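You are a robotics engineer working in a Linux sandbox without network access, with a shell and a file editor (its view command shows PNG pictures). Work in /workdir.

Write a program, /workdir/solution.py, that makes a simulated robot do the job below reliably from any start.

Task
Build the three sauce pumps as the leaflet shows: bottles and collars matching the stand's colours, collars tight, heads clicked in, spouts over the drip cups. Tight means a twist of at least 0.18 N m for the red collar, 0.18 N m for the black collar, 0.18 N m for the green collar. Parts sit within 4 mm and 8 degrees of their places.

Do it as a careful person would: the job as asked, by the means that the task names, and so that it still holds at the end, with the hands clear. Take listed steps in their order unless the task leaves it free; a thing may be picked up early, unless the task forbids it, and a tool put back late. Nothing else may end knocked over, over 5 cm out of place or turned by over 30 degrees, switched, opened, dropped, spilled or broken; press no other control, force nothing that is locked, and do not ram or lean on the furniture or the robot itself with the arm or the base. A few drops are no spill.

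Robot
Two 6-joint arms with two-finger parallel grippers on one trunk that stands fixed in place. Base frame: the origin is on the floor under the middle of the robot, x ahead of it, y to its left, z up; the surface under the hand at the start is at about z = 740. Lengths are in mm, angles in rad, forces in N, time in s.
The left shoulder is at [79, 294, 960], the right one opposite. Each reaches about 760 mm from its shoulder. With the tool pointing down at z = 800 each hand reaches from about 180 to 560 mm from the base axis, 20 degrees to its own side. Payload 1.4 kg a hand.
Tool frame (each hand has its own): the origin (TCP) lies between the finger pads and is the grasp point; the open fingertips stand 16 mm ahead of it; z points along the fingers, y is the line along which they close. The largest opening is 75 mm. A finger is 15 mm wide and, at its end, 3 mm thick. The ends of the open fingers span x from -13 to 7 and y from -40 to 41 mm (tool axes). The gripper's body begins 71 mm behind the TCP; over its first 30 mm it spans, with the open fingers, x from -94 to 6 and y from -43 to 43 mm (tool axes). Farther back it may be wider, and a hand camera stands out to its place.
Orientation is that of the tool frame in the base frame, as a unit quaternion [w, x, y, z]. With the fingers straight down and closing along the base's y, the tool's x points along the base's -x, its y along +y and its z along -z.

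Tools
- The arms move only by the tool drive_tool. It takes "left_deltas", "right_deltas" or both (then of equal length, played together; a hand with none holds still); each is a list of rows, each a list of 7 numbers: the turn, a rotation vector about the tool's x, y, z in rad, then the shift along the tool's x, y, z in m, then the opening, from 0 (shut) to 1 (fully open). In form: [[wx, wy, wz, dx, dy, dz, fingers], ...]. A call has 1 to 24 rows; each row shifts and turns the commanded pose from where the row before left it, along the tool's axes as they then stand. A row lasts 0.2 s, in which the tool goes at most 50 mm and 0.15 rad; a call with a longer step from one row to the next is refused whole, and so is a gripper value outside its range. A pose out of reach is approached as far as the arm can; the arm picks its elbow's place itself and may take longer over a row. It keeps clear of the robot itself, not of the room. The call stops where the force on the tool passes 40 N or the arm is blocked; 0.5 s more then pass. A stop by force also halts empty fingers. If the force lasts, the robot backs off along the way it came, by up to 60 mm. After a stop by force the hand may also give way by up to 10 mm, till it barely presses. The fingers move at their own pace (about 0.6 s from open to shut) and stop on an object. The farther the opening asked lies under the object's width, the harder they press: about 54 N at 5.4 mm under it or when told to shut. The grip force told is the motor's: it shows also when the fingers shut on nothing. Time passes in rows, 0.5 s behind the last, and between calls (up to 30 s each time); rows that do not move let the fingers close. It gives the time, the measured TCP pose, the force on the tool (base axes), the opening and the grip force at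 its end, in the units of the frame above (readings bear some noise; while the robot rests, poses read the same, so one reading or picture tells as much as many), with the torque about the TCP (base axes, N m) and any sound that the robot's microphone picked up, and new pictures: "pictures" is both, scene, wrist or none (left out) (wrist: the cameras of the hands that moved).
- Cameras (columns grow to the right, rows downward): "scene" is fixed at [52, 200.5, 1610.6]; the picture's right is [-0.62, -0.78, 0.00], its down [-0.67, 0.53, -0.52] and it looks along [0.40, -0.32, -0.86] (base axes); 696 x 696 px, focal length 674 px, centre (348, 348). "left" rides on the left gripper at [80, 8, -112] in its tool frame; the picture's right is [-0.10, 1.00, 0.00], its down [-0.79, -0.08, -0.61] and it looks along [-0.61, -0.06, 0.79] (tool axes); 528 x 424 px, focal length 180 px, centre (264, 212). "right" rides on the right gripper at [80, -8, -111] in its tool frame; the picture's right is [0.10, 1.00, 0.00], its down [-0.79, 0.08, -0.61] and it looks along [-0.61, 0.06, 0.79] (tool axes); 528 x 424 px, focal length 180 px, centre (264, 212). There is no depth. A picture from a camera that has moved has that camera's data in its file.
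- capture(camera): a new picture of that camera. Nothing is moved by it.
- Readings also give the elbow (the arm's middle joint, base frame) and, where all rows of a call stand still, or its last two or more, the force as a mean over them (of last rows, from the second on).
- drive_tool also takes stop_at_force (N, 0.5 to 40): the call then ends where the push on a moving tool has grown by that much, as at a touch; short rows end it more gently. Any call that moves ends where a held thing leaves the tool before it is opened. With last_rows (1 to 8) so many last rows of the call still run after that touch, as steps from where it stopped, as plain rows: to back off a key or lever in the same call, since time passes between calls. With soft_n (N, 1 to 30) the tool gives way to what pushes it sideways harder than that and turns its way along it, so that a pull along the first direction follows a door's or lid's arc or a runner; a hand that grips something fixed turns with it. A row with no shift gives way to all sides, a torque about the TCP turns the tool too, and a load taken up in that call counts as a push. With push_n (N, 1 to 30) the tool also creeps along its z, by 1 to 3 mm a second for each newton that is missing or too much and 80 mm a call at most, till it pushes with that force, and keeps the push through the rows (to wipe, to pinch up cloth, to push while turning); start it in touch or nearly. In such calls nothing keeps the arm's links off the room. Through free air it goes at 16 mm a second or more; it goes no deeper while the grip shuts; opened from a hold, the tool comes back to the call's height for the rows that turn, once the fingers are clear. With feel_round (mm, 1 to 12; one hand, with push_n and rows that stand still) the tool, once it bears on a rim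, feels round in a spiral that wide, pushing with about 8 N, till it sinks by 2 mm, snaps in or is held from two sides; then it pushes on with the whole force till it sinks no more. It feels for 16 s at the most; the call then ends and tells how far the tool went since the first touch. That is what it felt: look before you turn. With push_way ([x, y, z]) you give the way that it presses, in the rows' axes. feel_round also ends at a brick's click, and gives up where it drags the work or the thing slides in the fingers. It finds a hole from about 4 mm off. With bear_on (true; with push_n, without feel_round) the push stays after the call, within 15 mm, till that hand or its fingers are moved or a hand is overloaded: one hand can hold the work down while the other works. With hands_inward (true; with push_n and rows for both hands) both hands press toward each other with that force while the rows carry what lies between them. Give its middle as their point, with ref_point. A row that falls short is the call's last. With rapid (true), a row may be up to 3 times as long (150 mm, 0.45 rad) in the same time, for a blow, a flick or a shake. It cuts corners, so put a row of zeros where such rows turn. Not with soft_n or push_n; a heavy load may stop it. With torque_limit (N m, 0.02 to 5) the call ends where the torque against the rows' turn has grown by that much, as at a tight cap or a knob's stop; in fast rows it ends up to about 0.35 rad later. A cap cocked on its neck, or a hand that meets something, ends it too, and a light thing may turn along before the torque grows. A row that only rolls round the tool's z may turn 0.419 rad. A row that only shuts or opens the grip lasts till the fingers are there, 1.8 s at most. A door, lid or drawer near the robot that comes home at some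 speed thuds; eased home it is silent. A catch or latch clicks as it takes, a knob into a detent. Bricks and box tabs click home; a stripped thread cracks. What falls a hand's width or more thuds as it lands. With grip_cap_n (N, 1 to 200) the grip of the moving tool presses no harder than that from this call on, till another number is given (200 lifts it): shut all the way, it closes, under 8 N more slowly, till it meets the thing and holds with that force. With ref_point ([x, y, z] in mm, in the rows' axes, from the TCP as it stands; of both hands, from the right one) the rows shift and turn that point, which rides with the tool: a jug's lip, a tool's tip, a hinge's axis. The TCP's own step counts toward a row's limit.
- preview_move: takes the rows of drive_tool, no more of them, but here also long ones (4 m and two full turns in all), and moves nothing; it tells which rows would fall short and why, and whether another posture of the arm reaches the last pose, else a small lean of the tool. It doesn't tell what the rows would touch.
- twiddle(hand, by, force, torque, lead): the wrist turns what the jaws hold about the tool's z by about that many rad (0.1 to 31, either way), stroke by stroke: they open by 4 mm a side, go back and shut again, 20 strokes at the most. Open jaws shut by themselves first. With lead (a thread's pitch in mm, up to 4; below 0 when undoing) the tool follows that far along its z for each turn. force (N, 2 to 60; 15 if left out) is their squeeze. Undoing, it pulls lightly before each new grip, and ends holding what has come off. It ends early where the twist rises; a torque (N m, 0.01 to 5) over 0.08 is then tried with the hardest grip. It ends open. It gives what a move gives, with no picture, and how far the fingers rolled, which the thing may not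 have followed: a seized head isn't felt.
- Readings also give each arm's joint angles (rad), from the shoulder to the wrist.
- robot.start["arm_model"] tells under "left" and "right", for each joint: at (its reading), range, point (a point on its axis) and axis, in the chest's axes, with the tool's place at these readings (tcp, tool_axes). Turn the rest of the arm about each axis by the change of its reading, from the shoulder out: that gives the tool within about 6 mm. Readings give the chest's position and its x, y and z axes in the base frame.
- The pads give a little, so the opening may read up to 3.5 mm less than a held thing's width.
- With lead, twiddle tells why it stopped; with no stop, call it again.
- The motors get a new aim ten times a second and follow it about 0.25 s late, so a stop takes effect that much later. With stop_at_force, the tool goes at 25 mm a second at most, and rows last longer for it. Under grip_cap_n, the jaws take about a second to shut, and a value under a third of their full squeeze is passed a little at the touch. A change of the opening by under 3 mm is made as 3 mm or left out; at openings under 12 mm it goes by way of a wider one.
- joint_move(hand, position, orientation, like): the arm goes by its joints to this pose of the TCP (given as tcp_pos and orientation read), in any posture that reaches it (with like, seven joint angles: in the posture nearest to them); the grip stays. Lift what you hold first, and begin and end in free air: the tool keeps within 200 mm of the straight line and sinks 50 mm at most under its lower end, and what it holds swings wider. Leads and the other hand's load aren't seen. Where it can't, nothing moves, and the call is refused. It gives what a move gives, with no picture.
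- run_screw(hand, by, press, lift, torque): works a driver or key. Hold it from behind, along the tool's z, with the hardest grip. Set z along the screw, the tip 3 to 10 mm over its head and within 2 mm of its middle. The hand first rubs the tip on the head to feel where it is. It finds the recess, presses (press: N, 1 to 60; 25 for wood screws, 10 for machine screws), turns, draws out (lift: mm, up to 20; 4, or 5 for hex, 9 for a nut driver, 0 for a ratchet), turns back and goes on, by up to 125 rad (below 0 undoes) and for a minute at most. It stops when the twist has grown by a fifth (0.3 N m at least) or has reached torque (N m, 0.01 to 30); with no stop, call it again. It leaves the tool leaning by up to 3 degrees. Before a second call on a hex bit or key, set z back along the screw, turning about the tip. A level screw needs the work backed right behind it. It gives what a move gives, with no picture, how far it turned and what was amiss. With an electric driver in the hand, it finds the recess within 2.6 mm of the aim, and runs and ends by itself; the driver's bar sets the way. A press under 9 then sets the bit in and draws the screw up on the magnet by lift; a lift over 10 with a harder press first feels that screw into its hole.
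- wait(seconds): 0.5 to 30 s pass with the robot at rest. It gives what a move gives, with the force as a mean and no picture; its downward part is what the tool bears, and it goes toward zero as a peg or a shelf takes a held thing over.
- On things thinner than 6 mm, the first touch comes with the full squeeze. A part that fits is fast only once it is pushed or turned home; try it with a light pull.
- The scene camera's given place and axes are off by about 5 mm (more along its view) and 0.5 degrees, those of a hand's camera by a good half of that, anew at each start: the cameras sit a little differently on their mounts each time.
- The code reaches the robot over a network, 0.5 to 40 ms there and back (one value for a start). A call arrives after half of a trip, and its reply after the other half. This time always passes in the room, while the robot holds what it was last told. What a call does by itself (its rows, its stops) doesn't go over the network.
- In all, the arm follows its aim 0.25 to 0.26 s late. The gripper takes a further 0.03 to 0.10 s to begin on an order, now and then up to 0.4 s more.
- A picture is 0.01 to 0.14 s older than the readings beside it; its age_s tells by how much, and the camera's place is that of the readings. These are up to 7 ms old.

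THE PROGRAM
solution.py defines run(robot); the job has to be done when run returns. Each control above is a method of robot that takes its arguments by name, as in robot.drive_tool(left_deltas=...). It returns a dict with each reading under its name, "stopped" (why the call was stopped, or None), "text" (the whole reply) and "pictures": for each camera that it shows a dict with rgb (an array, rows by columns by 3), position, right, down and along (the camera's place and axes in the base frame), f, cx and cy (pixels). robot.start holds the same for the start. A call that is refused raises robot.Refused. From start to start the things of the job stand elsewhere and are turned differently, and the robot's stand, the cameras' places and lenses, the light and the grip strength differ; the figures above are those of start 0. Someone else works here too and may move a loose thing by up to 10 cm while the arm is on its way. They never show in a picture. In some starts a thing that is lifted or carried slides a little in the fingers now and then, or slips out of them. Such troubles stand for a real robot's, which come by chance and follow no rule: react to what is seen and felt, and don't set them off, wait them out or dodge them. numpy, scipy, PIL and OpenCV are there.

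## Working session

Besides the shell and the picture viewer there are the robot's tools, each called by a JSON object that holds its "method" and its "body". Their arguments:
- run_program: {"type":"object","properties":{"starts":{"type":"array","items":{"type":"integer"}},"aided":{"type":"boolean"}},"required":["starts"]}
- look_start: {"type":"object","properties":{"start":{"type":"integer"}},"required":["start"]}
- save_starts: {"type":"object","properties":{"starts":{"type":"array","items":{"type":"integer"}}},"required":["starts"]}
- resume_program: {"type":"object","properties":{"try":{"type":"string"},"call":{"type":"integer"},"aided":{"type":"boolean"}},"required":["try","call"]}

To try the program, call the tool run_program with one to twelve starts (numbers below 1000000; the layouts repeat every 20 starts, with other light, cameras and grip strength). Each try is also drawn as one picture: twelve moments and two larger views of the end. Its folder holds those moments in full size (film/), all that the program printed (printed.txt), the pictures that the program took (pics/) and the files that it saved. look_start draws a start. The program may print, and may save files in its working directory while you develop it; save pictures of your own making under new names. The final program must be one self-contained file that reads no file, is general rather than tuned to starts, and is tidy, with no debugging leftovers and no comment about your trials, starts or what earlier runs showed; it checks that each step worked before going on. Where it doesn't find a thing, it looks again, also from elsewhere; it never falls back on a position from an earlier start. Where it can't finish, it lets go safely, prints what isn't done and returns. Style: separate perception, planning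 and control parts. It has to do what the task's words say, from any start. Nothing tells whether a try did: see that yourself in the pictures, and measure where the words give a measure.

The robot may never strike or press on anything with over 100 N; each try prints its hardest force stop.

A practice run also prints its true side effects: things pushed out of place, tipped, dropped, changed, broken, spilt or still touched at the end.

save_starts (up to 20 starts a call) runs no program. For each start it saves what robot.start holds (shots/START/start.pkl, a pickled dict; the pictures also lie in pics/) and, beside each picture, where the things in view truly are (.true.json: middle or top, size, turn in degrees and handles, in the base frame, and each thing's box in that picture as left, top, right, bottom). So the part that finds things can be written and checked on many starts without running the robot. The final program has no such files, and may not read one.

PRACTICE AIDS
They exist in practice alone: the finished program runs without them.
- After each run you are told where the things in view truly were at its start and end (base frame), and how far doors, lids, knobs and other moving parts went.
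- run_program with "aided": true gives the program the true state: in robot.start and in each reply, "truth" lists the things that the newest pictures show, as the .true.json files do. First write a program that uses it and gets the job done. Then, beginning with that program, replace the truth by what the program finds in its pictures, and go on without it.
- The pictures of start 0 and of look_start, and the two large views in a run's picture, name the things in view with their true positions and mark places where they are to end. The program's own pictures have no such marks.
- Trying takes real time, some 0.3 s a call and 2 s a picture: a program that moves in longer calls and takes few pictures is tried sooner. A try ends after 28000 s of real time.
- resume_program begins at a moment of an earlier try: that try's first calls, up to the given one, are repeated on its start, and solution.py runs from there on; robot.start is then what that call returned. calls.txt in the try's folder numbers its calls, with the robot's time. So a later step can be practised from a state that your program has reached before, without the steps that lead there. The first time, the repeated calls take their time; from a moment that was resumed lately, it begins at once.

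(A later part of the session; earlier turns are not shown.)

```bash
cd /workdir && cat src/a_geometry.py src/b_models.py
```

```text
"""Builds three sauce pumps in their stand, in the leaflet's order.

The file runs from the bottom layer up: geometry, models, perception, planning, control and the job itself.
Lengths are in mm, angles in rad and poses are 4 x 4 matrices in the base frame unless a name says otherwise.
"""
import itertools
from dataclasses import dataclass, field

import cv2
import numpy as np
from scipy import ndimage
from scipy.optimize import linear_sum_assignment
from scipy.sparse.csgraph import dijkstra
from scipy.spatial import ConvexHull
from scipy.spatial.transform import Rotation

# ======================================================================================================================
# Geometry
# ======================================================================================================================

EX, EY, EZ = np.eye(3)
DEG = np.pi / 180


def unit(v):
    v = np.asarray(v, float)
    return v / np.maximum(np.linalg.norm(v, axis=-1, keepdims=True), 1e-12)


def norm(v):
    return np.linalg.norm(v, axis=-1)


def wrap(angle, period=2 * np.pi):
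    return (angle + period / 2) % period - period / 2


def rot(vector):
    """Rotation matrices of rotation vectors."""
    vector = np.asarray(vector, float)
    return Rotation.from_rotvec(vector.reshape(-1, 3)).as_matrix().reshape(vector.shape[:-1] + (3, 3))


def rot_about(axis, angle):
    return rot(np.asarray(angle, float)[..., None] * axis)


def rotvec(matrix):
    return Rotation.from_matrix(matrix.reshape(-1, 3, 3)).as_rotvec().reshape(matrix.shape[:-2] + (3,))


def rot_between(a, b):
    """The shortest rotation that takes direction a to direction b."""
    axis = np.cross(a, b)
    return rot(unit(axis) * np.arctan2(norm(axis), np.dot(a, b)))


def angle_between(a, b):
    return np.arccos(np.clip(np.sum(unit(a) * unit(b), -1), -1, 1))


def frame(rotation=np.eye(3), origin=(0, 0, 0)):
    rotation, origin = np.asarray(rotation, float), np.asarray(origin, float)
    out = np.zeros(np.broadcast_shapes(rotation.shape[:-2], origin.shape[:-1]) + (4, 4))
    out[..., :3, :3], out[..., :3, 3], out[..., 3, 3] = rotation, origin, 1
    return out


def shift(vector):
    return frame(origin=vector)


def upright(origin, yaw=0.0):
    return frame(rot_about(EZ, yaw), origin)


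def axes_from(z, y):
    """Rotation whose z axis is z and whose y axis is as near to y as may be."""
    z = unit(z)
    x = unit(np.cross(y, z))
    return np.stack(np.broadcast_arrays(x, np.cross(z, x), z), -1)


def across(axis):
    return unit(np.cross(axis, EX if abs(unit(axis)[0]) < 0.9 else EY))


def inverse(pose):
    back = np.swapaxes(pose[..., :3, :3], -1, -2)
    return frame(back, -(back @ pose[..., :3, 3:])[..., 0])


def apply(pose, points):
    """Points (3,) or (n, 3) carried by one pose or by a stack of poses."""
    points = np.asarray(points, float)
    if points.ndim == 1:
        return pose[..., :3, :3] @ points + pose[..., :3, 3]
    return points @ np.swapaxes(pose[..., :3, :3], -1, -2) + pose[..., None, :3, 3]


def turned(pose, rotation, pivot):
    """The pose after a rotation, given in the outer frame, about a point."""
    return frame(rotation, pivot - rotation @ pivot) @ pose


def blend(a, b, fractions):
    """Poses on the straight way from a to b."""
    t = np.asarray(fractions, float)[..., None]
    return frame(a[:3, :3] @ rot(t * rotvec(a[:3, :3].T @ b[:3, :3])), a[:3, 3] + t * (b[:3, 3] - a[:3, 3]))


def gap_between(a, b):
    """Distance and angle between two poses."""
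    return norm(a[:3, 3] - b[:3, 3]), norm(rotvec(a[:3, :3].T @ b[:3, :3]))


def heading(direction):
    return np.arctan2(direction[..., 1], direction[..., 0])


def circle_points(centre, axis, radius, count):
    u = across(axis)
    angles = (np.arange(count)[:, None] + 0.5) * 2 * np.pi / count
    outward = np.cos(angles) * u + np.sin(angles) * np.cross(unit(axis), u)
    return np.asarray(centre, float) + radius * outward, outward


class Solid:
    """A convex piece of one material, the hull of its corners."""

    def __init__(self, corners, material):
        hull = ConvexHull(corners)
        self.material = material
        self.corners = np.asarray(corners, float)[hull.vertices]
        self.triangles = np.asarray(corners, float)[hull.simplices]
        self.planes = hull.equations[np.unique(np.round(hull.equations, 3), axis=0, return_index=True)[1]]
        self.low, self.high = self.corners.min(0), self.corners.max(0)
        self.centre = (self.low + self.high) / 2
        self.radius = norm(self.corners - self.centre).max()

    def distance(self, points):
        """Signed distance; it is on the short side next to corners."""
        return (self.planes[:, :3] @ points.T + self.planes[:, 3:]).max(0)

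    def entry(self, eye, rays, shrink):
        """Where eye + t * ray enters the solid, as t; infinite for a miss."""
        rate = self.planes[:, :3] @ rays.T + 1e-12
        t = -((self.planes[:, :3] @ eye + self.planes[:, 3])[:, None] + shrink) / rate
        enter = np.where(rate < 0, t, 0).max(0, initial=0)
        return np.where(enter < np.where(rate > 0, t, np.inf).min(0), enter, np.inf)


class Shape:
    """Solids for sight lines and clearances, and the edges that a picture shows of them.

    An edge sample is a row: point, direction, radius, slope. With a radius it stands for the two outlines of a round
    rod about that point.
    """

    def __init__(self, material):
        self.solids, self.material = [], material
        self.edges = np.zeros((0, 8))

    def of(self, material):
        """Sets the material of the solids that follow."""
        self.material = material
        return self

    def _add_edges(self, points, directions, radii=0.0, slope=0.0):
        rows = np.zeros((len(points), 8))
        rows[:, :3], rows[:, 3:6], rows[:, 6], rows[:, 7] = points, directions, radii, slope
        self.edges = np.vstack([self.edges, rows])
        return self

    def line(self, a, b, count):
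        a, b = np.asarray(a, float), np.asarray(b, float)
        return self._add_edges(a + (np.arange(count)[:, None] + 0.5) / count * (b - a), unit(b - a))

    def outline(self, corners, counts):
        for a, b, count in zip(corners, np.roll(corners, -1, 0), itertools.cycle(counts)):
            self.line(a, b, count)
        return self

    def circle(self, centre, radius, count, axis=EZ):
        points, outward = circle_points(centre, axis, radius, count)
        return self._add_edges(points, np.cross(unit(axis), outward))

    def hull(self, *corners):
        self.solids.append(Solid(np.vstack(corners), self.material))
        return self

    def box(self, low, high):
        return self.hull(list(itertools.product(*zip(low, high))))

    def rod(self, a, b, radius, end_radius=None, count=0, solid=True):
        """A round rod or cone from a to b, with count samples on its outline."""
        a, b = np.asarray(a, float), np.asarray(b, float)
        end_radius = radius if end_radius is None else end_radius
        if solid:
            sides = 16 if max(radius, end_radius) > 13 else 12 if max(radius, end_radius) > 6 else 8
            swell = 2 / (1 + np.cos(np.pi / sides))
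            self.hull(circle_points(a, b - a, radius * swell, sides)[0],
                      circle_points(b, b - a, end_radius * swell, sides)[0])
        t = (np.arange(count) + 0.5) / max(count, 1)
        return self._add_edges(a + t[:, None] * (b - a), unit(b - a), radius + t * (end_radius - radius),
                               (end_radius - radius) / norm(b - a))

    def finish(self):
        self.corners = np.vstack([s.corners for s in self.solids])
        self.centre = (self.corners.min(0) + self.corners.max(0)) / 2
        self.radius = norm(self.corners - self.centre).max()
        self.centres = np.array([s.centre for s in self.solids])
        self.radii = np.array([s.radius for s in self.solids])
        return self

    def skin(self, step):
        """Points about step apart on the surface."""
        found = []
        for solid in self.solids:
            for a, b, c in solid.triangles:
                count = int(np.ceil(2 * max(norm(b - a), norm(c - a), norm(c - b)) / step))
                i, j = np.nonzero(np.add.outer(np.arange(count + 1), np.arange(count + 1)) <= count)
                found.append(a + np.outer(i / count, b - a) + np.outer(j / count, c - a))
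        points = np.vstack([self.corners] + found)
        points = points[np.min([s.distance(points) for s in self.solids], 0) > -0.2]
        return points[np.sort(np.unique(np.floor(points / step), axis=0, return_index=True)[1])]

    def distance(self, points, reach):
        """Signed distance of points in the shape's frame, cut off at reach."""
        out = np.full(len(points), float(reach))
        for solid in self.solids:
            near = np.flatnonzero(((points > solid.low - reach) & (points < solid.high + reach)).all(-1))
            if len(near):
                out[near] = np.minimum(out[near], solid.distance(points[near]))
        return out

    def entry(self, eye, rays, shrink):
        """Where each ray from the eye first meets the shape, as a multiple of the ray, and the material there."""
        depth, material = np.full(len(rays), np.inf), np.zeros(len(rays), int)
        offsets = self.centres - eye
        along = offsets @ unit(rays).T
        passes = (along ** 2 > (np.sum(offsets ** 2, -1) - self.radii ** 2)[:, None]) & (along > -self.radii[:, None])
        for k in np.flatnonzero(passes.any(1)):
            near = np.flatnonzero(passes[k])
            t = self.solids[k].entry(eye, rays[near], shrink[near])
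            closer = t < depth[near]
            depth[near[closer]], material[near[closer]] = t[closer], self.solids[k].material
        return depth, material


@dataclass(eq=False)
class Body:
    shape: Shape
    pose: np.ndarray

    @property
    def middle(self):
        return apply(self.pose, self.shape.centre)

    def distance(self, points, reach):
        return self.shape.distance(apply(inverse(self.pose), points), reach)


def first_hits(bodies, eye, rays, shrink=0.0):
    """For each ray from the eye: the multiple of it at which it first meets a body, the material and the body."""
    depth, material, which = np.full(len(rays), np.inf), np.zeros(len(rays), int), np.full(len(rays), -1)
    directions, shrink = unit(rays), np.broadcast_to(shrink, len(rays))
    for k, body in enumerate(bodies):
        offset = body.middle - eye
        along = directions @ offset
        near = np.flatnonzero((offset @ offset - along ** 2 < body.shape.radius ** 2) & (along > -body.shape.radius))
        if len(near):
            turn = body.pose[:3, :3]
            t, met = body.shape.entry((eye - body.pose[:3, 3]) @ turn, rays[near] @ turn, shrink[near])
            closer = t < depth[near]
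            depth[near[closer]], material[near[closer]], which[near[closer]] = t[closer], met[closer], k
    return depth, material, which
from a_geometry import *

# ======================================================================================================================
# Models. All poses from here on are in the board's frame: its origin is the middle of the board's top.
# ======================================================================================================================

GREY, BROWN, RED, GREEN, BLACK, YELLOW, WHITE, COIL, PAPER, UNKNOWN = range(10)
COLOURS = {"red": RED, "black": BLACK, "green": GREEN}

BOARD_IN_BASE_Z, TABLE_Z, BOARD_HALF = 750.0, -10.0, np.array([159.2, 359.2])
PLATE_Z, POCKET_X, POCKET_TOP, RING_X = 7.5, 55.3, 43.8, -11.0
STATION_Y = {"red": 80.0, "black": 0.0, "green": -80.0}
HOLDER_YS, PEG_X, SOCKET_X, RACK_X, RACK_TOP = (-200.0, -255.0, -310.0), 35.4, -39.6, 125.0, 99.5

CUP_HEIGHT, CUP_RADIUS = 20.0, 22.3
BOTTLE_HALF, BOTTLE_HEIGHT, NECK_RADIUS = 27.4, 104.0, 16.2
TUBE_HEIGHT, TUBE_RADIUS, FLANGE_Z, FLANGE_TOP = 119.5, 10.2, 92.6, 94.7
COLLAR_HEIGHT, COLLAR_RADIUS = 16.0, 20.7
SPRING_HEIGHT, SPRING_RADIUS = 36.0, 7.0
STEM_HEIGHT, STEM_RADIUS, HEAD_HEIGHT, KNOB_RADIUS = 27.0, 4.6, 44.5, 14.0
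SPOUT_ROOT, SPOUT_BEND, SPOUT_END = np.array([[0, 0, 38.0], [66, 0, 36.4], [67, 0, 23.4]])
SPOUT_RADIUS = 4.1

LEAFLET_HALF, LEAFLET_LENGTH, LEAFLET_LEAN = 210.0, 300.0, 30 * DEG
MAX_OPENING, FINGERTIP = 75.0, 16.0


def rectangle(x0, x1, y0, y1, z):
    return np.array([[x0, y0, z], [x1, y0, z], [x1, y1, z], [x0, y1, z]], float)


def on_axis(z):
    return np.array([0.0, 0.0, z])


def board_shape():
    (x, y), shape = BOARD_HALF, Shape(BROWN)
    shape.box((-x, -y, TABLE_Z + 2.9), (x, y, 0))
    shape.outline(rectangle(-x, x, -y, y, -1), (54, 120)).outline(rectangle(-x, x, -y, y, TABLE_Z + 2.9), (54, 120))
    return shape.finish()


def stand_shape():
    plate = rectangle(-55.2, 94.7, -124.6, 124.6, PLATE_Z)
    shape = Shape(BROWN).hull(plate * (1, 1, 0), plate - 0.1 * EZ)
    shape.of(GREY).hull(plate - 0.2 * EZ, plate).outline(plate, (22, 36))
    for colour, y in STATION_Y.items():
        outer, inner = (rectangle(POCKET_X - h, POCKET_X + h, y - h, y + h, POCKET_TOP) for h in (31.8, 30.0))
        shape.of(GREY).outline(outer, (8,)).circle((RING_X, y, PLATE_Z + 3), 22, 14)
        for k in range(4):
            top = np.vstack([outer[[k - 1, k]], inner[[k - 1, k]]])
            shape.hull(top, top * (1, 1, 0)).line(outer[k], (*outer[k, :2], PLATE_Z), 5)
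        label = rectangle(-51.7, -37.7, y - 29.7, y + 29.7, PLATE_Z + 0.05)
        shape.of(COLOURS[colour]).hull(label, label - 0.2 * EZ).outline(label, (4, 12))
    return shape.finish()


def holders_shape():
    """The pegs and sockets in which springs and heads may stand."""
    shape = Shape(BROWN)
    for y in HOLDER_YS:
        peg, socket = np.array([[PEG_X, y, 0], [SOCKET_X, y, 0]])
        shape.of(BROWN).rod(peg, peg + 12.3 * EZ, 4.3, count=2).circle(peg + 12.3 * EZ, 4.3, 6)
        shape.rod(socket, socket + 25.2 * EZ, 9.2, count=4).circle(socket + 25.2 * EZ, 9.2, 10).circle(socket, 9.2, 8)
        shape.of(BLACK).rod(socket + 24 * EZ, socket + 25.25 * EZ, 5).circle(socket + 25.2 * EZ, 5, 10)
    return shape.finish()


def rack_shape():
    shape, y = Shape(BROWN), HOLDER_YS[1]
    outer = rectangle(RACK_X - 19.8, RACK_X + 19.8, y - 84.3, y + 84.3, RACK_TOP)
    inner = rectangle(RACK_X - 19.8, RACK_X + 19.8, y - 80.3, y + 80.3, RACK_TOP - 3)
    shape.hull(outer, outer - 3 * EZ).outline(outer, (7, 22)).outline(inner, (7, 22))
    for side in (slice(0, 2), slice(2, 4)):
        top = np.vstack([outer[side], inner[side]])
        shape.hull(top, top * (1, 1, 0))
        for corner in top:
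            shape.line(corner, corner * (1, 1, 0), 12)
    for y in HOLDER_YS:
        hole = np.array([RACK_X - 0.5, y, RACK_TOP])
        shape.of(GREY).rod(hole - EZ, hole + 0.05 * EZ, 10.9).circle(hole, 10.9, 12)
    return shape.finish()


def leaflet_face(u, v):
    """Points of the leaflet's face in its own frame; u runs from -1 to 1 to the right, v from 0 to 1 upward."""
    u, v = np.broadcast_arrays(np.asarray(u, float), np.asarray(v, float))
    length = v * LEAFLET_LENGTH
    return np.stack([length * np.sin(LEAFLET_LEAN), -u * LEAFLET_HALF, length * np.cos(LEAFLET_LEAN) + 5], -1)


def leaflet_shape():
    face = leaflet_face([-1, 1, 1, -1], [0, 0, 1, 1])
    return Shape(PAPER).hull(face, face + EX).outline(face, (60, 44)).finish()


def with_bore(shape, height, radius, count, material=BLACK):
    return shape.circle(on_axis(height), radius, count).of(material).rod(on_axis(height - 1), on_axis(height + 0.05),
                                                                          radius).finish()


def cup_shape():
    shape = Shape(YELLOW).rod(on_axis(0), on_axis(CUP_HEIGHT), 17.3, CUP_RADIUS, 5)
    return shape.circle(on_axis(CUP_HEIGHT), CUP_RADIUS, 36).circle(on_axis(0), 17.3, 28).finish()


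def bottle_shape(material):
    def section(z):
        return [(a * (BOTTLE_HALF - 2.4 * k), b * (BOTTLE_HALF - 2.4 * (1 - k)), z)
                for a, b, k in itertools.product((1, -1), (1, -1), (0, 1))]

    shape, flat = Shape(material), BOTTLE_HALF - 4
    shape.hull(section(0), section(80), circle_points(on_axis(87), EZ, NECK_RADIUS, 8)[0])
    for a, b in itertools.product((flat, -flat), repeat=2):
        shape.rod((a, b, 4), (a, b, 77), 4, count=12, solid=False)
    for z, side in itertools.product((0, 80), (BOTTLE_HALF, -BOTTLE_HALF)):
        shape.line((-flat, side, z), (flat, side, z), 8).line((side, -flat, z), (side, flat, z), 8)
    shape.rod(on_axis(87), on_axis(BOTTLE_HEIGHT), NECK_RADIUS, count=5).circle(on_axis(BOTTLE_HEIGHT), NECK_RADIUS, 24)
    return with_bore(shape, BOTTLE_HEIGHT, 10.75, 20)


def tube_shape():
    shape = Shape(WHITE).rod(on_axis(0), on_axis(58), 4, count=14).circle(on_axis(0), 4, 8)
    shape.rod(on_axis(58), on_axis(67), 4, TUBE_RADIUS, 3).rod(on_axis(67), on_axis(FLANGE_Z), TUBE_RADIUS, count=8)
    shape.rod(on_axis(FLANGE_Z), on_axis(FLANGE_TOP), 16)
    shape.circle(on_axis(FLANGE_Z), 16, 20).circle(on_axis(FLANGE_TOP), 16, 20)
    shape.rod(on_axis(FLANGE_TOP), on_axis(TUBE_HEIGHT), TUBE_RADIUS, count=7)
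    return with_bore(shape.circle(on_axis(TUBE_HEIGHT), TUBE_RADIUS, 20), TUBE_HEIGHT, 7.4, 14, GREY)


def collar_shape(material):
    shape = Shape(material).rod(on_axis(0), on_axis(COLLAR_HEIGHT), COLLAR_RADIUS, count=4)
    shape.circle(on_axis(COLLAR_HEIGHT), COLLAR_RADIUS, 36).circle(on_axis(0), COLLAR_RADIUS, 28)
    inside = BROWN if material == BLACK else BLACK
    shape.circle(on_axis(0), 17, 20).of(inside).rod(on_axis(-0.05), on_axis(1), 17)
    return with_bore(shape, COLLAR_HEIGHT, 10.8, 16, inside)


def spring_shape():
    shape = Shape(COIL).rod(on_axis(0), on_axis(SPRING_HEIGHT), SPRING_RADIUS, count=10)
    return shape.circle(on_axis(0), SPRING_RADIUS, 10).circle(on_axis(SPRING_HEIGHT), SPRING_RADIUS, 10).finish()


def head_shape():
    shape = Shape(WHITE).rod(on_axis(0), on_axis(STEM_HEIGHT), STEM_RADIUS, count=8).circle(on_axis(0), STEM_RADIUS, 8)
    shape.rod(on_axis(STEM_HEIGHT), on_axis(HEAD_HEIGHT), KNOB_RADIUS, count=5)
    shape.circle(on_axis(STEM_HEIGHT), KNOB_RADIUS, 24).circle(on_axis(HEAD_HEIGHT), KNOB_RADIUS - 0.7, 24)
    out, down = SPOUT_BEND - SPOUT_ROOT, SPOUT_END - SPOUT_BEND
    shape.rod(SPOUT_ROOT, SPOUT_BEND + 2 * EX, SPOUT_RADIUS).rod(SPOUT_BEND, SPOUT_END, SPOUT_RADIUS)
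    shape.rod(SPOUT_ROOT + 0.25 * out, SPOUT_ROOT + 0.93 * out, SPOUT_RADIUS, count=14, solid=False)
    shape.rod(SPOUT_BEND + 0.3 * down, SPOUT_END, SPOUT_RADIUS, count=3, solid=False)
    return shape.circle(SPOUT_END, SPOUT_RADIUS, 8, down).finish()


class Kind:
    """A kind of part. anchor is the middle of its thickest place and turns its symmetry about z (0: round).

    rests lists the directions of its own frame that point up when it lies still on a level top.
    """

    def __init__(self, name, colour, shape, anchor, turns, rests):
        self.name, self.colour, self.shape, self.anchor, self.turns = name, colour, shape, on_axis(anchor), turns
        self.rests, self.material = unit(rests), shape.solids[0].material
        self.stands = name in ("drip cup", "bottle", "collar")
        self.thickness = max(-solid.distance(self.anchor[None])[0] for solid in shape.solids)
        self.skin = shape.skin(float(np.clip(self.thickness / 2, 4, 9)))
        self.corners = shape.corners[ConvexHull(shape.corners).vertices]
        step, random = float(np.clip(self.thickness / 3, 2.5, 8)), np.random.default_rng(0)
        grid = np.mgrid[tuple(slice(a - 12, b + 12, step) for a, b in zip(shape.corners.min(0), shape.corners.max(0)))]
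        grid = random.permutation(grid.reshape(3, -1).T)
        depth = shape.distance(grid, 12)
        kept = random.random(len(grid)) < np.where(depth < -4, 0.3, 1)
        self.core, self.halo = grid[(depth < -1) & kept][:140], grid[(depth > 3) & (depth < 8)][:100]

    def __str__(self):
        return f"{self.colour} {self.name}".strip()

    def nearest_rest(self, poses):
        """For each pose: the one of rests that is nearest to pointing up, as a direction in the outer frame."""
        azimuth = heading(poses[..., 2, :3])
        if self.turns:
            azimuth = azimuth - wrap(azimuth, 2 * np.pi / self.turns)
        ups = self.rests @ np.swapaxes(poses[..., :3, :3] @ rot_about(EZ, azimuth), -1, -2)
        return np.take_along_axis(ups, ups[..., 2:].argmax(-2)[..., None], -2)[..., 0, :]

    def hover(self, poses):
        """How far above the ground the part's lowest point is."""
        corners = apply(poses, self.corners)
        return (corners[..., 2] - ground(corners)).min(-1)


def ground(points):
    x, y = points[..., 0], points[..., 1]
    on_board = (np.abs(x) < BOARD_HALF[0]) & (np.abs(y) < BOARD_HALF[1])
    return np.where((x > -55.2) & (x < 94.7) & (np.abs(y) < 124.6), PLATE_Z, np.where(on_board, 0, TABLE_Z))


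CUP = Kind("drip cup", "", cup_shape(), CUP_HEIGHT / 2, 0, [EZ, -EZ])
BOTTLES = {colour: Kind("bottle", colour, bottle_shape(material), 44, 4, [EZ, EX])
           for colour, material in COLOURS.items()}
TUBE = Kind("tube", "", tube_shape(), 80, 0, [EZ, (1, 0, 0.13), -EZ])
COLLARS = {colour: Kind("collar", colour, collar_shape(material), COLLAR_HEIGHT / 2, 0, [EZ, EX, -EZ])
           for colour, material in COLOURS.items()}
SPRING = Kind("spring", "", spring_shape(), SPRING_HEIGHT / 2, 0, [EZ, EX, -EZ])
HEAD = Kind("head", "", head_shape(), (STEM_HEIGHT + HEAD_HEIGHT) / 2, 1, [EZ, (-0.15, 1, 0), (-0.15, -1, 0), -EZ])


class Part(Body):
    def __init__(self, kind, pose):
        super().__init__(kind.shape, pose)
        self.kind, self.skin = kind, kind.skin
        self.station = None


# Cuts through a finger from its tip back: z, its front and rear x, and its inner and outer face beyond the half opening.
FINGER_CUTS = np.array([[17.3, 5.0, -4.0, 0.2, 3.4],
                        [-1.0, 5.0, -19.0, 0.3, 5.4],
                        [-36.0, 5.0, -52.0, 2.6, 18.5],
                        [-54.0, 5.0, -84.0, 2.6, 26.3],
                        [-76.0, 6.0, -94.0, 2.6, 27.0]])


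def finger_shape(side, cuts=FINGER_CUTS):
    """One finger of the shut hand, in the tool's frame."""
    shape = Shape(BLACK)
    rings = [np.array([(front, side * outer, z), (front, side * inner, z), (rear, side * inner, z),
                       (rear, side * outer, z)]) for z, front, rear, inner, outer in cuts]
    for k, count in enumerate((8, 16, 8)):
        shape.hull(rings[k], rings[k + 1]).line(rings[k][0], rings[k + 1][0], count)
        shape.line(rings[k][2], rings[k + 1][2], count)
    return shape.line(rings[0][2], rings[0][3], 2).of(UNKNOWN).hull(rings[3], rings[4]).finish()


def palm_shape():
    shape = Shape(UNKNOWN).box((-94, -45, -92), (8, 45, -65)).box((-94, -15, -112), (-70, 15, -90))
    return shape.rod((-44, 0, -90), (-44, 0, -196), 30).finish()


def camera_shape():
    return Shape(UNKNOWN).rod((-16, 0, -122), (80, 0, -122), 11).box((70, -23, -138), (106, 23, -104)).finish()


def link_shape(length, radius):
    return Shape(UNKNOWN).rod(on_axis(-0.8 * radius), on_axis(length + 0.8 * radius), radius).finish()


class Gripper:
    """The hand's solids, and points on their surface for clearance checks."""

    def __init__(self):
        self.fingers, self.palm, self.camera = (finger_shape(1), finger_shape(-1)), palm_shape(), camera_shape()
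        fine, coarse = self.fingers[0].skin(4.5), self.fingers[0].skin(11)
        self.finger_skin = np.vstack([fine[fine[:, 2] > -14], coarse[(coarse[:, 2] <= -14) & (coarse[:, 2] > -66)]])
        self.finger_skin[:, 2] = np.minimum(self.finger_skin[:, 2], FINGERTIP)
        self.body_skin = np.vstack([self.palm.skin(20), self.camera.skin(16)])
        self.extremes = self.points(0)[np.unique((self.points(0) @ circle_points(np.zeros(3), EY, 1, 60)[0].T).argmax(0))]
        self.extremes = np.vstack([self.extremes, self.extremes * (1, -1, 1)])

    def finger_bodies(self, tool, opening):
        return [Body(shape, tool @ shift(side * opening / 2 * EY)) for shape, side in zip(self.fingers, (1, -1))]

    def bodies(self, tool, opening):
        return self.finger_bodies(tool, opening) + [Body(self.palm, tool), Body(self.camera, tool)]

    def finger_points(self, opening):
        one = self.finger_skin + opening / 2 * EY
        return np.vstack([one, one * (1, -1, 1)])

    def points(self, opening):
        return np.vstack([self.finger_points(opening), self.body_skin])


GRIPPER = Gripper()
FIXTURE = [Body(make(), np.eye(4)) for make in (board_shape, stand_shape, holders_shape, rack_shape)]
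```

```bash
cd /workdir && cat src/c_kinematics.py src/d_vision.py
```

```text
from b_models import *

# ======================================================================================================================
# Kinematics, and the difference between an arm's readings and where it truly is
# ======================================================================================================================

JOINT_LOW = np.array([-2.583, -1.536, 0.035, -1.536, 0.035, -2.059])
JOINT_HIGH = np.array([3.019, 2.059, 3.054, 1.536, 3.107, 2.059])
UPPER_ARM, FOREARM, WRIST_LINK, ELBOW_SET, SHOULDER_SET = 264.0, 252.25, 74.0, np.arctan2(60, 245), 20.0
LEAST_BEND = 0.28
WRIST_IN_TOOL = np.array([-44.0, 0.0, -166.29])


def step_pose(pose, step, pivot):
    """The pose after a small turn step[:3] about the pivot and a shift step[3:]."""
    return shift(step[3:]) @ turned(pose, rot(step[:3]), pivot)


def pose_step(a, b):
    """The turn about a's origin and the shift that take pose a to pose b."""
    turn = rotvec(b[..., :3, :3] @ np.swapaxes(a[..., :3, :3], -1, -2))
    return np.concatenate([turn, b[..., :3, 3] - a[..., :3, 3]], -1)


class Chain:
    """One arm as its readings describe it, in the robot's base frame. side is 1 for left and -1 for right."""

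    def __init__(self, side):
        self.side, self.root = side, np.array([60.0, 300.0 * side, 960.0])

    def joints_at(self, q):
        """Shoulder, elbow, the wrist's first joint and its middle, and the axes of the link between the last two."""
        pitch = np.cumsum(q[..., 1:4], -1) - (0, ELBOW_SET, 0)
        lengths = np.array([UPPER_ARM, FOREARM, WRIST_LINK])
        out, up = (np.concatenate([np.zeros_like(pitch[..., :1]), np.cumsum(lengths * f(pitch), -1)], -1)
                   for f in (np.sin, np.cos))
        plane = rot_about(EZ, -self.side * q[..., 0])
        points = self.root + (SHOULDER_SET + out[..., None]) * plane[..., None, :, 0] + up[..., None] * EZ
        return points, plane @ rot_about(EY, pitch[..., 2])

    def forward(self, q):
        points, link = self.joints_at(q)
        axes = link @ rot_about(EX, -self.side * (q[..., 4] - np.pi / 2)) @ rot_about(EZ, -self.side * q[..., 5])
        return frame(axes, points[..., 3, :] - axes @ WRIST_IN_TOOL)

    def inverse(self, pose):
        """Joint angles for tool poses, and how far the arm is from being stretched out."""
        wrist = apply(pose, WRIST_IN_TOOL) - self.root
        azimuth = heading(wrist)
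        axes = rot_about(EZ, -azimuth) @ pose[..., :3, :3]
        pitch = np.arctan2(axes[..., 0, 2], axes[..., 2, 2]) % (2 * np.pi)
        out = norm(wrist[..., :2]) - SHOULDER_SET - WRIST_LINK * np.sin(pitch)
        up = wrist[..., 2] - WRIST_LINK * np.cos(pitch)
        bend = np.arccos(np.clip((out ** 2 + up ** 2 - UPPER_ARM ** 2 - FOREARM ** 2) / (2 * UPPER_ARM * FOREARM), -1, 1))
        shoulder = np.arctan2(out, up) - np.arctan2(FOREARM * np.sin(bend), UPPER_ARM + FOREARM * np.cos(bend))
        q = np.stack([-self.side * azimuth, shoulder, bend + ELBOW_SET, pitch - shoulder - bend - ELBOW_SET,
                      np.pi / 2 + self.side * np.arcsin(np.clip(axes[..., 1, 2], -1, 1)),
                      -self.side * np.arctan2(axes[..., 1, 0], axes[..., 1, 1])], -1)
        return q, UPPER_ARM + FOREARM - np.hypot(out, up)

    def sharpen(self, q, position):
        """Joint readings made to agree with the finer reading of the tool's position."""
        around = self.forward(q + np.vstack([np.zeros(6), np.eye(6) * 1e-4]))[:, :3, 3]
        jacobian = (around[1:] - around[0]).T / 1e-4
        return q + jacobian.T @ np.linalg.solve(jacobian @ jacobian.T + 100 * np.eye(3), position - around[0])

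    @staticmethod
    def loads(q):
        """The arm's own weight as it bears on each joint, roughly in N m."""
        pitch = np.cumsum(q[..., 1:4], -1) - (0, ELBOW_SET, 0)
        hand = 1.3 * np.sin(pitch[..., 2]) * (0.4 + 0.6 * np.sin(q[..., 4]))
        elbow = hand + 4.5 * np.sin(pitch[..., 1])
        shoulder = elbow + 8.0 * np.sin(pitch[..., 0])
        return np.stack([0 * hand, shoulder, elbow, hand, 0.7 * np.cos(pitch[..., 2]) * np.cos(q[..., 4]), 0 * hand], -1)


class Calibration:
    """Learns from located pictures where an arm's tool truly is on the board for given readings.

    Its numbers: the robot's pose (6), joint offsets (6), joint give per load (6) and an offset of the tool (6).
    """

    SPREAD = np.r_[[0.015] * 3, [20.0] * 3, [0.05] * 6, [0.002] * 6, [0.004] * 3, [1.5] * 3]
    SCATTER = np.r_[[0.003] * 3, [0.8] * 3]

    def __init__(self, chain, base_pose):
        self.chain, self.base_guess = chain, base_pose
        self.numbers, self.covariance = np.zeros(len(self.SPREAD)), np.diag(self.SPREAD ** 2)
        self.readings, self.poses, self.weights = [], [], []

    def _base(self, numbers):
        return step_pose(self.base_guess, numbers[:6], apply(self.base_guess, self.chain.root))

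    def _true_joints(self, q, numbers):
        return q + numbers[6:12] + numbers[12:18] * self.chain.loads(q)

    def tool(self, q, numbers=None):
        numbers = self.numbers if numbers is None else numbers
        offset = frame(rot(numbers[18:21]), numbers[21:])
        return self._base(numbers) @ self.chain.forward(self._true_joints(q, numbers)) @ offset

    def links(self, q):
        """Shoulder, elbow, the wrist's first joint, its middle and the end of its motor."""
        points, link = self.chain.joints_at(self._true_joints(q, self.numbers))
        points = np.concatenate([points, points[..., 3:, :] - 70 * link[..., None, :, 0]], -2)
        base = self._base(self.numbers)
        return points @ base[:3, :3].T + base[:3, 3]

    def solve(self, pose):
        """The readings for tool poses, and the room that they leave to the arm's limits (below 0: out of reach)."""
        offset = frame(rot(self.numbers[18:21]), self.numbers[21:])
        true, stretch = self.chain.inverse(inverse(self._base(self.numbers)) @ pose @ inverse(offset))
        q = 2 * true - self._true_joints(true, self.numbers)
        q = q + true - self._true_joints(q, self.numbers)
        room = np.min([np.minimum(a - JOINT_LOW, JOINT_HIGH - a).min(-1) for a in (q, true)], 0)
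        bend = np.minimum(q[..., 2], true[..., 2]) - ELBOW_SET
        return q, np.minimum(np.minimum(room, 0.7 * (bend - LEAST_BEND)), stretch / 15)

    def _jacobian(self, q):
        now = self.tool(q)
        steps = np.diag(self.SPREAD * 1e-3)
        return np.stack([pose_step(now, self.tool(q, self.numbers + s)) / s.sum() for s in steps], -1)

    def doubt(self, q):
        """Covariance of the tool's pose at these readings."""
        jacobian = self._jacobian(q)
        return jacobian @ self.covariance @ jacobian.T + np.diag(self.SCATTER ** 2)

    def learn(self, q, pose, information):
        """Takes in a tool pose that was seen at readings q."""
        self.readings.append(q)
        self.poses.append(pose)
        self.weights.append(np.linalg.inv(np.linalg.inv(information) + np.diag(self.SCATTER ** 2)))
        q, poses, weights = np.array(self.readings), np.array(self.poses), np.array(self.weights)
        for _ in range(3 if len(q) < 6 else 1):
            miss, jacobian = pose_step(self.tool(q), poses), self._jacobian(q)
            trust = 1 / (1 + np.einsum("ni,nij,nj->n", miss, weights, miss) / 40) if len(q) > 5 else np.ones(len(q))
            weighted = np.swapaxes(jacobian, 1, 2) @ weights * trust[:, None, None]
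            self.covariance = np.linalg.inv((weighted @ jacobian).sum(0) + np.diag(self.SPREAD ** -2))
            self.numbers = self.numbers + self.covariance @ (np.einsum("nki,ni->k", weighted, miss)
                                                             - self.numbers / self.SPREAD ** 2)


LINK_RADII = (50.0, 55.0, 42.0, 42.0)
LINK_SHAPES = [link_shape(*size) for size in zip((UPPER_ARM, FOREARM, WRIST_LINK, 70), LINK_RADII)]


class ArmState:
    """What is known of one arm: its readings, its calibration, its camera's mount and what it holds."""

    def __init__(self, name, base_pose):
        self.name, self.side = name, 1 if name == "left" else -1
        self.chain = Chain(self.side)
        self.model = Calibration(self.chain, base_pose)
        self.q, self.opening = np.zeros(6), MAX_OPENING
        self.mount = np.eye(4)
        self.held, self.in_hand = None, np.eye(4)
        self.seen_at, self.seen_miss = np.zeros(6), np.zeros(6)

    def miss(self, q):
        """What the calibration missed at the last located picture; that holds for readings near it."""
        return self.seen_miss * np.exp(-0.5 * (norm(q - self.seen_at) / 0.6) ** 2)

    @property
    def tool(self):
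        modelled = self.model.tool(self.q)
        return step_pose(modelled, self.miss(self.q), modelled[:3, 3])

    @property
    def root(self):
        return self.model.links(np.zeros(6))[0] - SHOULDER_SET * EX

    def readings_for(self, pose):
        """The joint readings at which the tool truly has this pose."""
        return self.model.solve(step_pose(pose, -self.miss(self.model.solve(pose)[0]), pose[:3, 3]))[0]

    def saw_tool_at(self, pose, information):
        self.model.learn(self.q, pose, information)
        self.seen_at, self.seen_miss = self.q, pose_step(self.model.tool(self.q), pose)

    def link_bodies(self):
        joints = self.model.links(self.q)
        return [Body(shape, frame(axes_from(b - a, across(b - a)), a))
                for shape, a, b in zip(LINK_SHAPES, joints, joints[1:])]

    def bodies(self):
        return GRIPPER.bodies(self.tool, self.opening) + self.link_bodies()
from c_kinematics import *

# ======================================================================================================================
# Perception: pictures, and fitting models to their edges
# ======================================================================================================================

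OPPONENTS = np.array([[1 / 3, 1 / 3, 1 / 3], [1, -1, 0], [0.5, 0.5, -1]], np.float32)
PALETTE = np.array([(150, 150, 150), (125, 92, 70), (190, 40, 35), (70, 145, 55), (45, 43, 42), (185, 150, 40),
                    (205, 205, 198), (150, 150, 150), (205, 203, 192), (0, 0, 0)]) @ OPPONENTS.T


def contrast_tables():
    """For each pair of materials: the change of colour to look for, and how much the opposite change counts."""
    count = len(PALETTE)
    change, opposite = np.zeros((count, count, 3)), np.zeros((count, count))
    for a, b in itertools.product(range(UNKNOWN), repeat=2):
        d = PALETTE[a] - PALETTE[b]
        if norm(d[1:]) > 15:
            brightness = 0.0 if {a, b} & {GREY, COIL} else 0.5 if BLACK in (a, b) else 0.15
            change[a, b] = unit(d * (brightness, 1, 1))
        elif abs(d[0]) > 30:
            change[a, b, 0], opposite[a, b] = 0.6 * np.sign(d[0]), 0.5 * (abs(d[0]) < 80)
        else:
            change[a, b, 0], opposite[a, b] = 0.4, 1
    return change, opposite


EDGE_CHANGE, EDGE_OPPOSITE = contrast_tables()


def white_balance(rgb):
    pixels, gain = rgb[::4, ::4].reshape(-1, 3).astype(np.float32), np.ones(3)
    for tolerance in (0.25, 0.12, 0.06):
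        balanced = pixels * gain
        level = balanced.mean(1)
        grey = (np.ptp(balanced, axis=1) < tolerance * level) & (level > 80) & (pixels.max(1) < 245)
        if grey.sum() > 50:
            gain = gain / np.median(balanced[grey] / level[grey, None], 0)
    return gain.astype(np.float32)


def picture_pose(picture):
    """Where a picture says that its camera is, in the robot's base frame."""
    u, _, vt = np.linalg.svd(np.c_[picture["right"], picture["down"], picture["along"]])
    return frame(u @ vt, picture["position"])


class View:
    """A picture, its camera's pose, and the parts of the robot that may stand in it."""

    def __init__(self, picture, pose, riders=(), others=()):
        self.rgb, self.pose = np.asarray(picture["rgb"], np.uint8), pose
        self.focal, self.centre = picture["f"], np.array([picture["cx"], picture["cy"]]) - 0.5
        self.size = np.array(self.rgb.shape[1::-1])
        self.gain = white_balance(self.rgb)
        self.riders, self.others = list(riders), list(others)

    @property
    def eye(self):
        return self.pose[:3, 3]

    @property
    def robot(self):
        """riders are given in the camera's frame and go with it; others stand in the room."""
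        return [Body(b.shape, self.pose @ b.pose) for b in self.riders] + self.others

    def balanced(self):
        return self.rgb * self.gain

    def project(self, points, pose=None):
        local = apply(inverse(self.pose if pose is None else pose), points)
        return local[..., :2] / np.maximum(local[..., 2:], 1e-3) * self.focal + self.centre, local[..., 2]

    def rays(self, pixels):
        return np.c_[(pixels - self.centre) / self.focal, np.ones(len(pixels))] @ self.pose[:3, :3].T

    def inside(self, pixels, depth, border=3):
        return (depth > 15) & ((pixels > border) & (pixels < self.size - 1 - border)).all(-1)

    def colours(self, pixels):
        """Brightness, red against green and yellow against blue at a table of places."""
        low = np.clip(pixels.min((0, 1)).astype(int) - 3, 0, self.size - 2)
        high = np.clip(pixels.max((0, 1)).astype(int) + 5, low + 2, self.size)
        patch = cv2.transform(self.rgb[low[1]:high[1], low[0]:high[0]].astype(np.float32), OPPONENTS * self.gain)
        return sample(cv2.GaussianBlur(patch, (0, 0), 0.6), pixels - low, cv2.INTER_CUBIC)

    def covered(self, bodies, grow=0):
        """Mask of the pixels in which these bodies stand."""
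        mask = np.zeros(self.rgb.shape[:2], np.uint8)
        for body in bodies:
            for solid in body.shape.solids:
                local = in_front(apply(inverse(self.pose) @ body.pose, solid.corners))
                if len(local) > 2:
                    pixels = np.clip(local[:, :2] / local[:, 2:] * self.focal + self.centre, -1e4, 1e4)
                    cv2.fillConvexPoly(mask, cv2.convexHull(np.round(pixels * 4).astype(np.int32)), 1, shift=2)
        return cv2.dilate(mask, np.ones((2 * grow + 1,) * 2, np.uint8)) > 0


def in_front(corners, near=10.0):
    """The corners of a convex solid in a camera's frame, cut off just before the lens."""
    front, back = corners[corners[:, 2] >= near], corners[corners[:, 2] < near]
    a, b = front[:, None], back[None]
    return np.vstack([front, (a + (b - a) * (a[..., 2:] - near) / (a[..., 2:] - b[..., 2:])).reshape(-1, 3)])


def sample(image, pixels, how=cv2.INTER_LINEAR):
    """The image's values at a table of places."""
    return cv2.remap(image, pixels.astype(np.float32), None, how, borderMode=cv2.BORDER_REPLICATE)


def edge_points(body, eye):
    """Points on a body's edges and outlines, their directions, and which of them exist from this eye."""
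    edges = body.shape.edges
    points, directions = apply(body.pose, edges[:, :3]), edges[:, 3:6] @ body.pose[:3, :3].T
    rod = edges[:, 6] > 0
    found = [(points[~rod], directions[~rod], np.ones((~rod).sum(), bool))]
    middle, axis, radius, slope = points[rod], directions[rod], edges[rod, 6:7], edges[rod, 7:8]
    height = np.sum((eye - middle) * axis, -1, keepdims=True)
    toward = eye - middle - height * axis
    cosine = np.clip((radius + slope * height) / np.maximum(norm(toward)[:, None], 1e-6), -1, 1)
    for side in (1, -1):
        outward = cosine * unit(toward) + side * np.sqrt(1 - cosine ** 2) * np.cross(axis, unit(toward))
        found.append((middle + radius * outward, unit(axis + slope * outward), np.abs(cosine[:, 0]) < 0.97))
    return [np.concatenate(column) for column in zip(*found)]


class Edges:
    """The edge samples of some bodies that a view should show, with the materials on either side of them."""

    def __init__(self, view, bodies, scene):
        points, directions, exists = map(np.concatenate, zip(*[edge_points(b, view.eye) for b in bodies]))
        pixels, depth = view.project(points)
        index = np.flatnonzero(exists & view.inside(pixels, depth))
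        cells = np.floor(np.c_[pixels[index] / 2.5, points[index] / 12]) @ (1, 1e3, 1e6, 1e8, 1e10)
        index = index[np.unique(cells, return_index=True)[1]]
        points, pixels, depth = points[index], pixels[index], depth[index]
        tangents = unit(view.project(points + 0.5 * directions[index])[0] - pixels)
        normals = tangents[:, ::-1] * (-1, 1)
        aside = normals * np.maximum(0.8, 0.6 * view.focal / depth)[:, None]
        hit, material, _ = first_hits(list(scene) + view.robot, view.eye,
                                      view.rays(np.vstack([pixels, pixels + aside, pixels - aside])),
                                      np.repeat([0.5, 0, 0], len(pixels)))
        sides = material.reshape(3, -1)[1:].T
        seen = (hit[:len(pixels)] > depth - 1) & (sides != UNKNOWN).all(1)
        self.view, self.index, self.sides = view, index[seen], sides[seen]
        self.points, self.pixels, self.normals = points[seen], pixels[seen], normals[seen]
        self.telling = self.sides[:, 0] != self.sides[:, 1]

    def __len__(self):
        return len(self.points)

    def search(self, reach):
        """Offsets along each normal at which the picture has an edge of the right kind, and its strength there."""
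        steps = np.arange(-reach - 1, reach + 1.01, 0.5)
        if not len(self):
            return np.zeros((2, 0, len(steps) - 4))
        lines = self.pixels[:, None] + steps[:, None] * self.normals[:, None]
        tangents = (self.normals[:, ::-1] * (1, -1))[:, None]
        profile = self.view.colours(np.vstack([lines - tangents, lines, lines + tangents]))
        profile = profile.reshape(3, len(self), len(steps), 3).mean(0)
        rise = np.einsum("ntc,nc->nt", profile[:, 2:] - profile[:, :-2], EDGE_CHANGE[tuple(self.sides.T)])
        rise = np.maximum(rise, -rise * EDGE_OPPOSITE[tuple(self.sides.T)][:, None])
        before, here, after = rise[:, :-2], rise[:, 1:-1], rise[:, 2:]
        peak = (here > before) & (here >= after) & (here > 0)
        offsets = steps[2:-2] + 0.25 * peak * (before - after) / np.minimum(before - 2 * here + after, -1e-6)
        return offsets, here * peak * np.where(self.telling, 1, 0.5)[:, None]

    def jacobian(self, pivot):
        """How far each sample goes along its normal for a small turn about the pivot and a shift of its body."""
        local = apply(inverse(self.view.pose), self.points)
        slope = np.c_[self.normals, -np.sum(self.normals * local[:, :2], -1) / local[:, 2]]
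        slope = slope * self.view.focal / local[:, 2:] @ self.view.pose[:3, :3].T
        return np.c_[np.cross(self.points - pivot, slope), slope]


def match(offsets, strengths, expected, width):
    """For each sample: the way to the best edge near where it is expected, and how well that agrees (0 to 1)."""
    agreement = strengths ** 2 / (strengths ** 2 + 25) * np.exp(-0.5 * ((offsets - expected[:, None]) / width) ** 2)
    best = (np.arange(len(offsets)), (agreement * np.sqrt(strengths)).argmax(1))
    return offsets[best] - expected, agreement[best]


@dataclass
class Fit:
    pose: np.ndarray
    information: np.ndarray
    count: int = 0
    support: float = 0.0


def fit_pose(pose, pivot_in_pose, covariance, measure, widths):
    """Moves a pose from its guess till edges agree. measure(pose, pivot) gives pairs of Edges and their Jacobian."""
    guess, prior = pose, np.linalg.inv(covariance)
    fit = Fit(pose, np.zeros((6, 6)))
    for width in widths:
        pivot = apply(pose, pivot_in_pose)
        pairs = [(edges, jacobian) for edges, jacobian in measure(pose, pivot) if len(edges)]
        if not pairs:
            break
        offsets, strengths = map(np.concatenate, zip(*[edges.search(np.ceil(2.5 * width)) for edges, _ in pairs]))
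        jacobian, telling = np.vstack([j for _, j in pairs]), np.concatenate([edges.telling for edges, _ in pairs])
        drift, step = pose_step(guess @ shift(pivot_in_pose), pose @ shift(pivot_in_pose)), np.zeros(6)
        for _ in range(6):
            miss, agreement = match(offsets, strengths, jacobian @ step, width)
            weights = agreement * (telling | (width < 2.5)) / width ** 2
            information = jacobian.T @ (jacobian * weights[:, None])
            step = step + np.linalg.solve(information + prior, jacobian.T @ (weights * miss) - prior @ (drift + step))
        pose = step_pose(pose, step, pivot)
        fit = Fit(pose, information, int(telling.sum()), agreement[telling].sum() / max(telling.sum(), 1))
    return fit


def spread(turn, way):
    return np.diag(np.repeat([turn, way], 3) ** 2.0)


def fit_camera(view, landmarks, scene, covariance, widths, pivot=np.zeros(3)):
    """Corrects a view's pose by the edges of things whose places are known."""
    def measure(pose, about):
        view.pose = pose
        edges = Edges(view, landmarks, scene)
        return [(edges, -edges.jacobian(about))]

    fit = fit_pose(view.pose, pivot, covariance, measure, widths)
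    view.pose = fit.pose
    return fit


def fit_body(views, body, scene, covariance, widths):
    """The pose near the body's at which its edges agree best with the views; scene holds the other bodies."""
    def measure(pose, about):
        trial = Body(body.shape, pose)
        found = [Edges(view, [trial], list(scene) + [trial]) for view in views]
        return [(edges, edges.jacobian(about)) for edges in found]

    return fit_pose(body.pose, body.shape.centre, covariance, measure, widths)


def brownness(view):
    """Per pixel, from -1 to 1: whether it has the board's colour; 0 where the robot stands."""
    red, green, blue = cv2.split(cv2.GaussianBlur(view.balanced(), (0, 0), 1.0) + 3)
    warm, yellow = np.log(red / green), np.log(green / blue)
    brown = (warm > 0.14) & (warm < 0.55) & (yellow > 0.1) & (yellow < 0.55)
    return np.where(view.covered(view.robot, 2), 0, np.where(brown, 1, -1)).astype(np.float32)


def board_probes():
    """Points on and around the board, and whether they are brown (1) or not (-1)."""
    x, y = np.meshgrid(np.arange(-210.0, 211, 20), np.arange(-410.0, 411, 20))
    on_board = (np.abs(x) < BOARD_HALF[0]) & (np.abs(y) < BOARD_HALF[1])
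    on_stand = (x > -55) & (x < 95) & (np.abs(y) < 125)
    points = np.stack([x, y, np.where(on_stand, PLATE_Z, 0)], -1).reshape(-1, 3)
    return points, np.where(on_board & ~on_stand, 1.0, -1.0).ravel()


def board_agreement(view, brown, poses):
    """For each of these camera poses: how well the brown in the picture lies where the board would."""
    points, sign = board_probes()
    pixels, depth = view.project(points, poses)
    value = sample(brown, pixels) * view.inside(pixels, depth, 0)
    return np.where(sign > 0, np.where(value < 0, 0.6 * value, value), -np.maximum(value, 0)).sum(-1)


def search_camera(view, covariance, pivot=np.zeros(3)):
    """Brings a view's pose near to the truth when its guess may be far off."""
    random = np.random.default_rng(0)
    brown = cv2.GaussianBlur(brownness(view), (0, 0), 1.5)
    anchor, prior = view.pose @ shift(pivot), np.linalg.inv(covariance)
    mean, scatter = np.zeros(6), covariance
    for _ in range(7):
        steps = np.vstack([mean, random.multivariate_normal(mean, scatter, 250)])
        poses = frame(rot(steps[:, :3]) @ anchor[:3, :3], anchor[:3, 3] + steps[:, 3:]) @ shift(-pivot)
        score = board_agreement(view, brown, poses) - 1.5 * np.einsum("ni,ij,nj->n", steps, prior, steps)
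        best = np.argsort(-score)[:20]
        mean, scatter = steps[best].mean(0), 1.3 * np.cov(steps[best].T) + 0.002 * covariance
    view.pose = poses[best[0]]


def find_board(view):
    """The robot's base frame as seen from the board, from a view whose pose is given in the base frame."""
    brown = cv2.GaussianBlur(brownness(view), (0, 0), 3)
    best = np.array([480.0, -100.0, 0.0])
    for reach, count in (((240, 360, 0.6), (13, 19, 7)), ((40, 40, 0.15), (9, 9, 7)), ((10, 10, 0.04), (7, 7, 7))):
        grid = np.stack(np.meshgrid(*[np.linspace(-r, r, n) for r, n in zip(reach, count)]), -1).reshape(-1, 3) + best
        bases = inverse(upright(np.c_[grid[:, :2], np.full(len(grid), BOARD_IN_BASE_Z)], grid[:, 2]))
        score = np.concatenate([board_agreement(view, brown, part @ view.pose) for part in np.array_split(bases, 8)])
        best, base = grid[score.argmax()], bases[score.argmax()]
    return base
```

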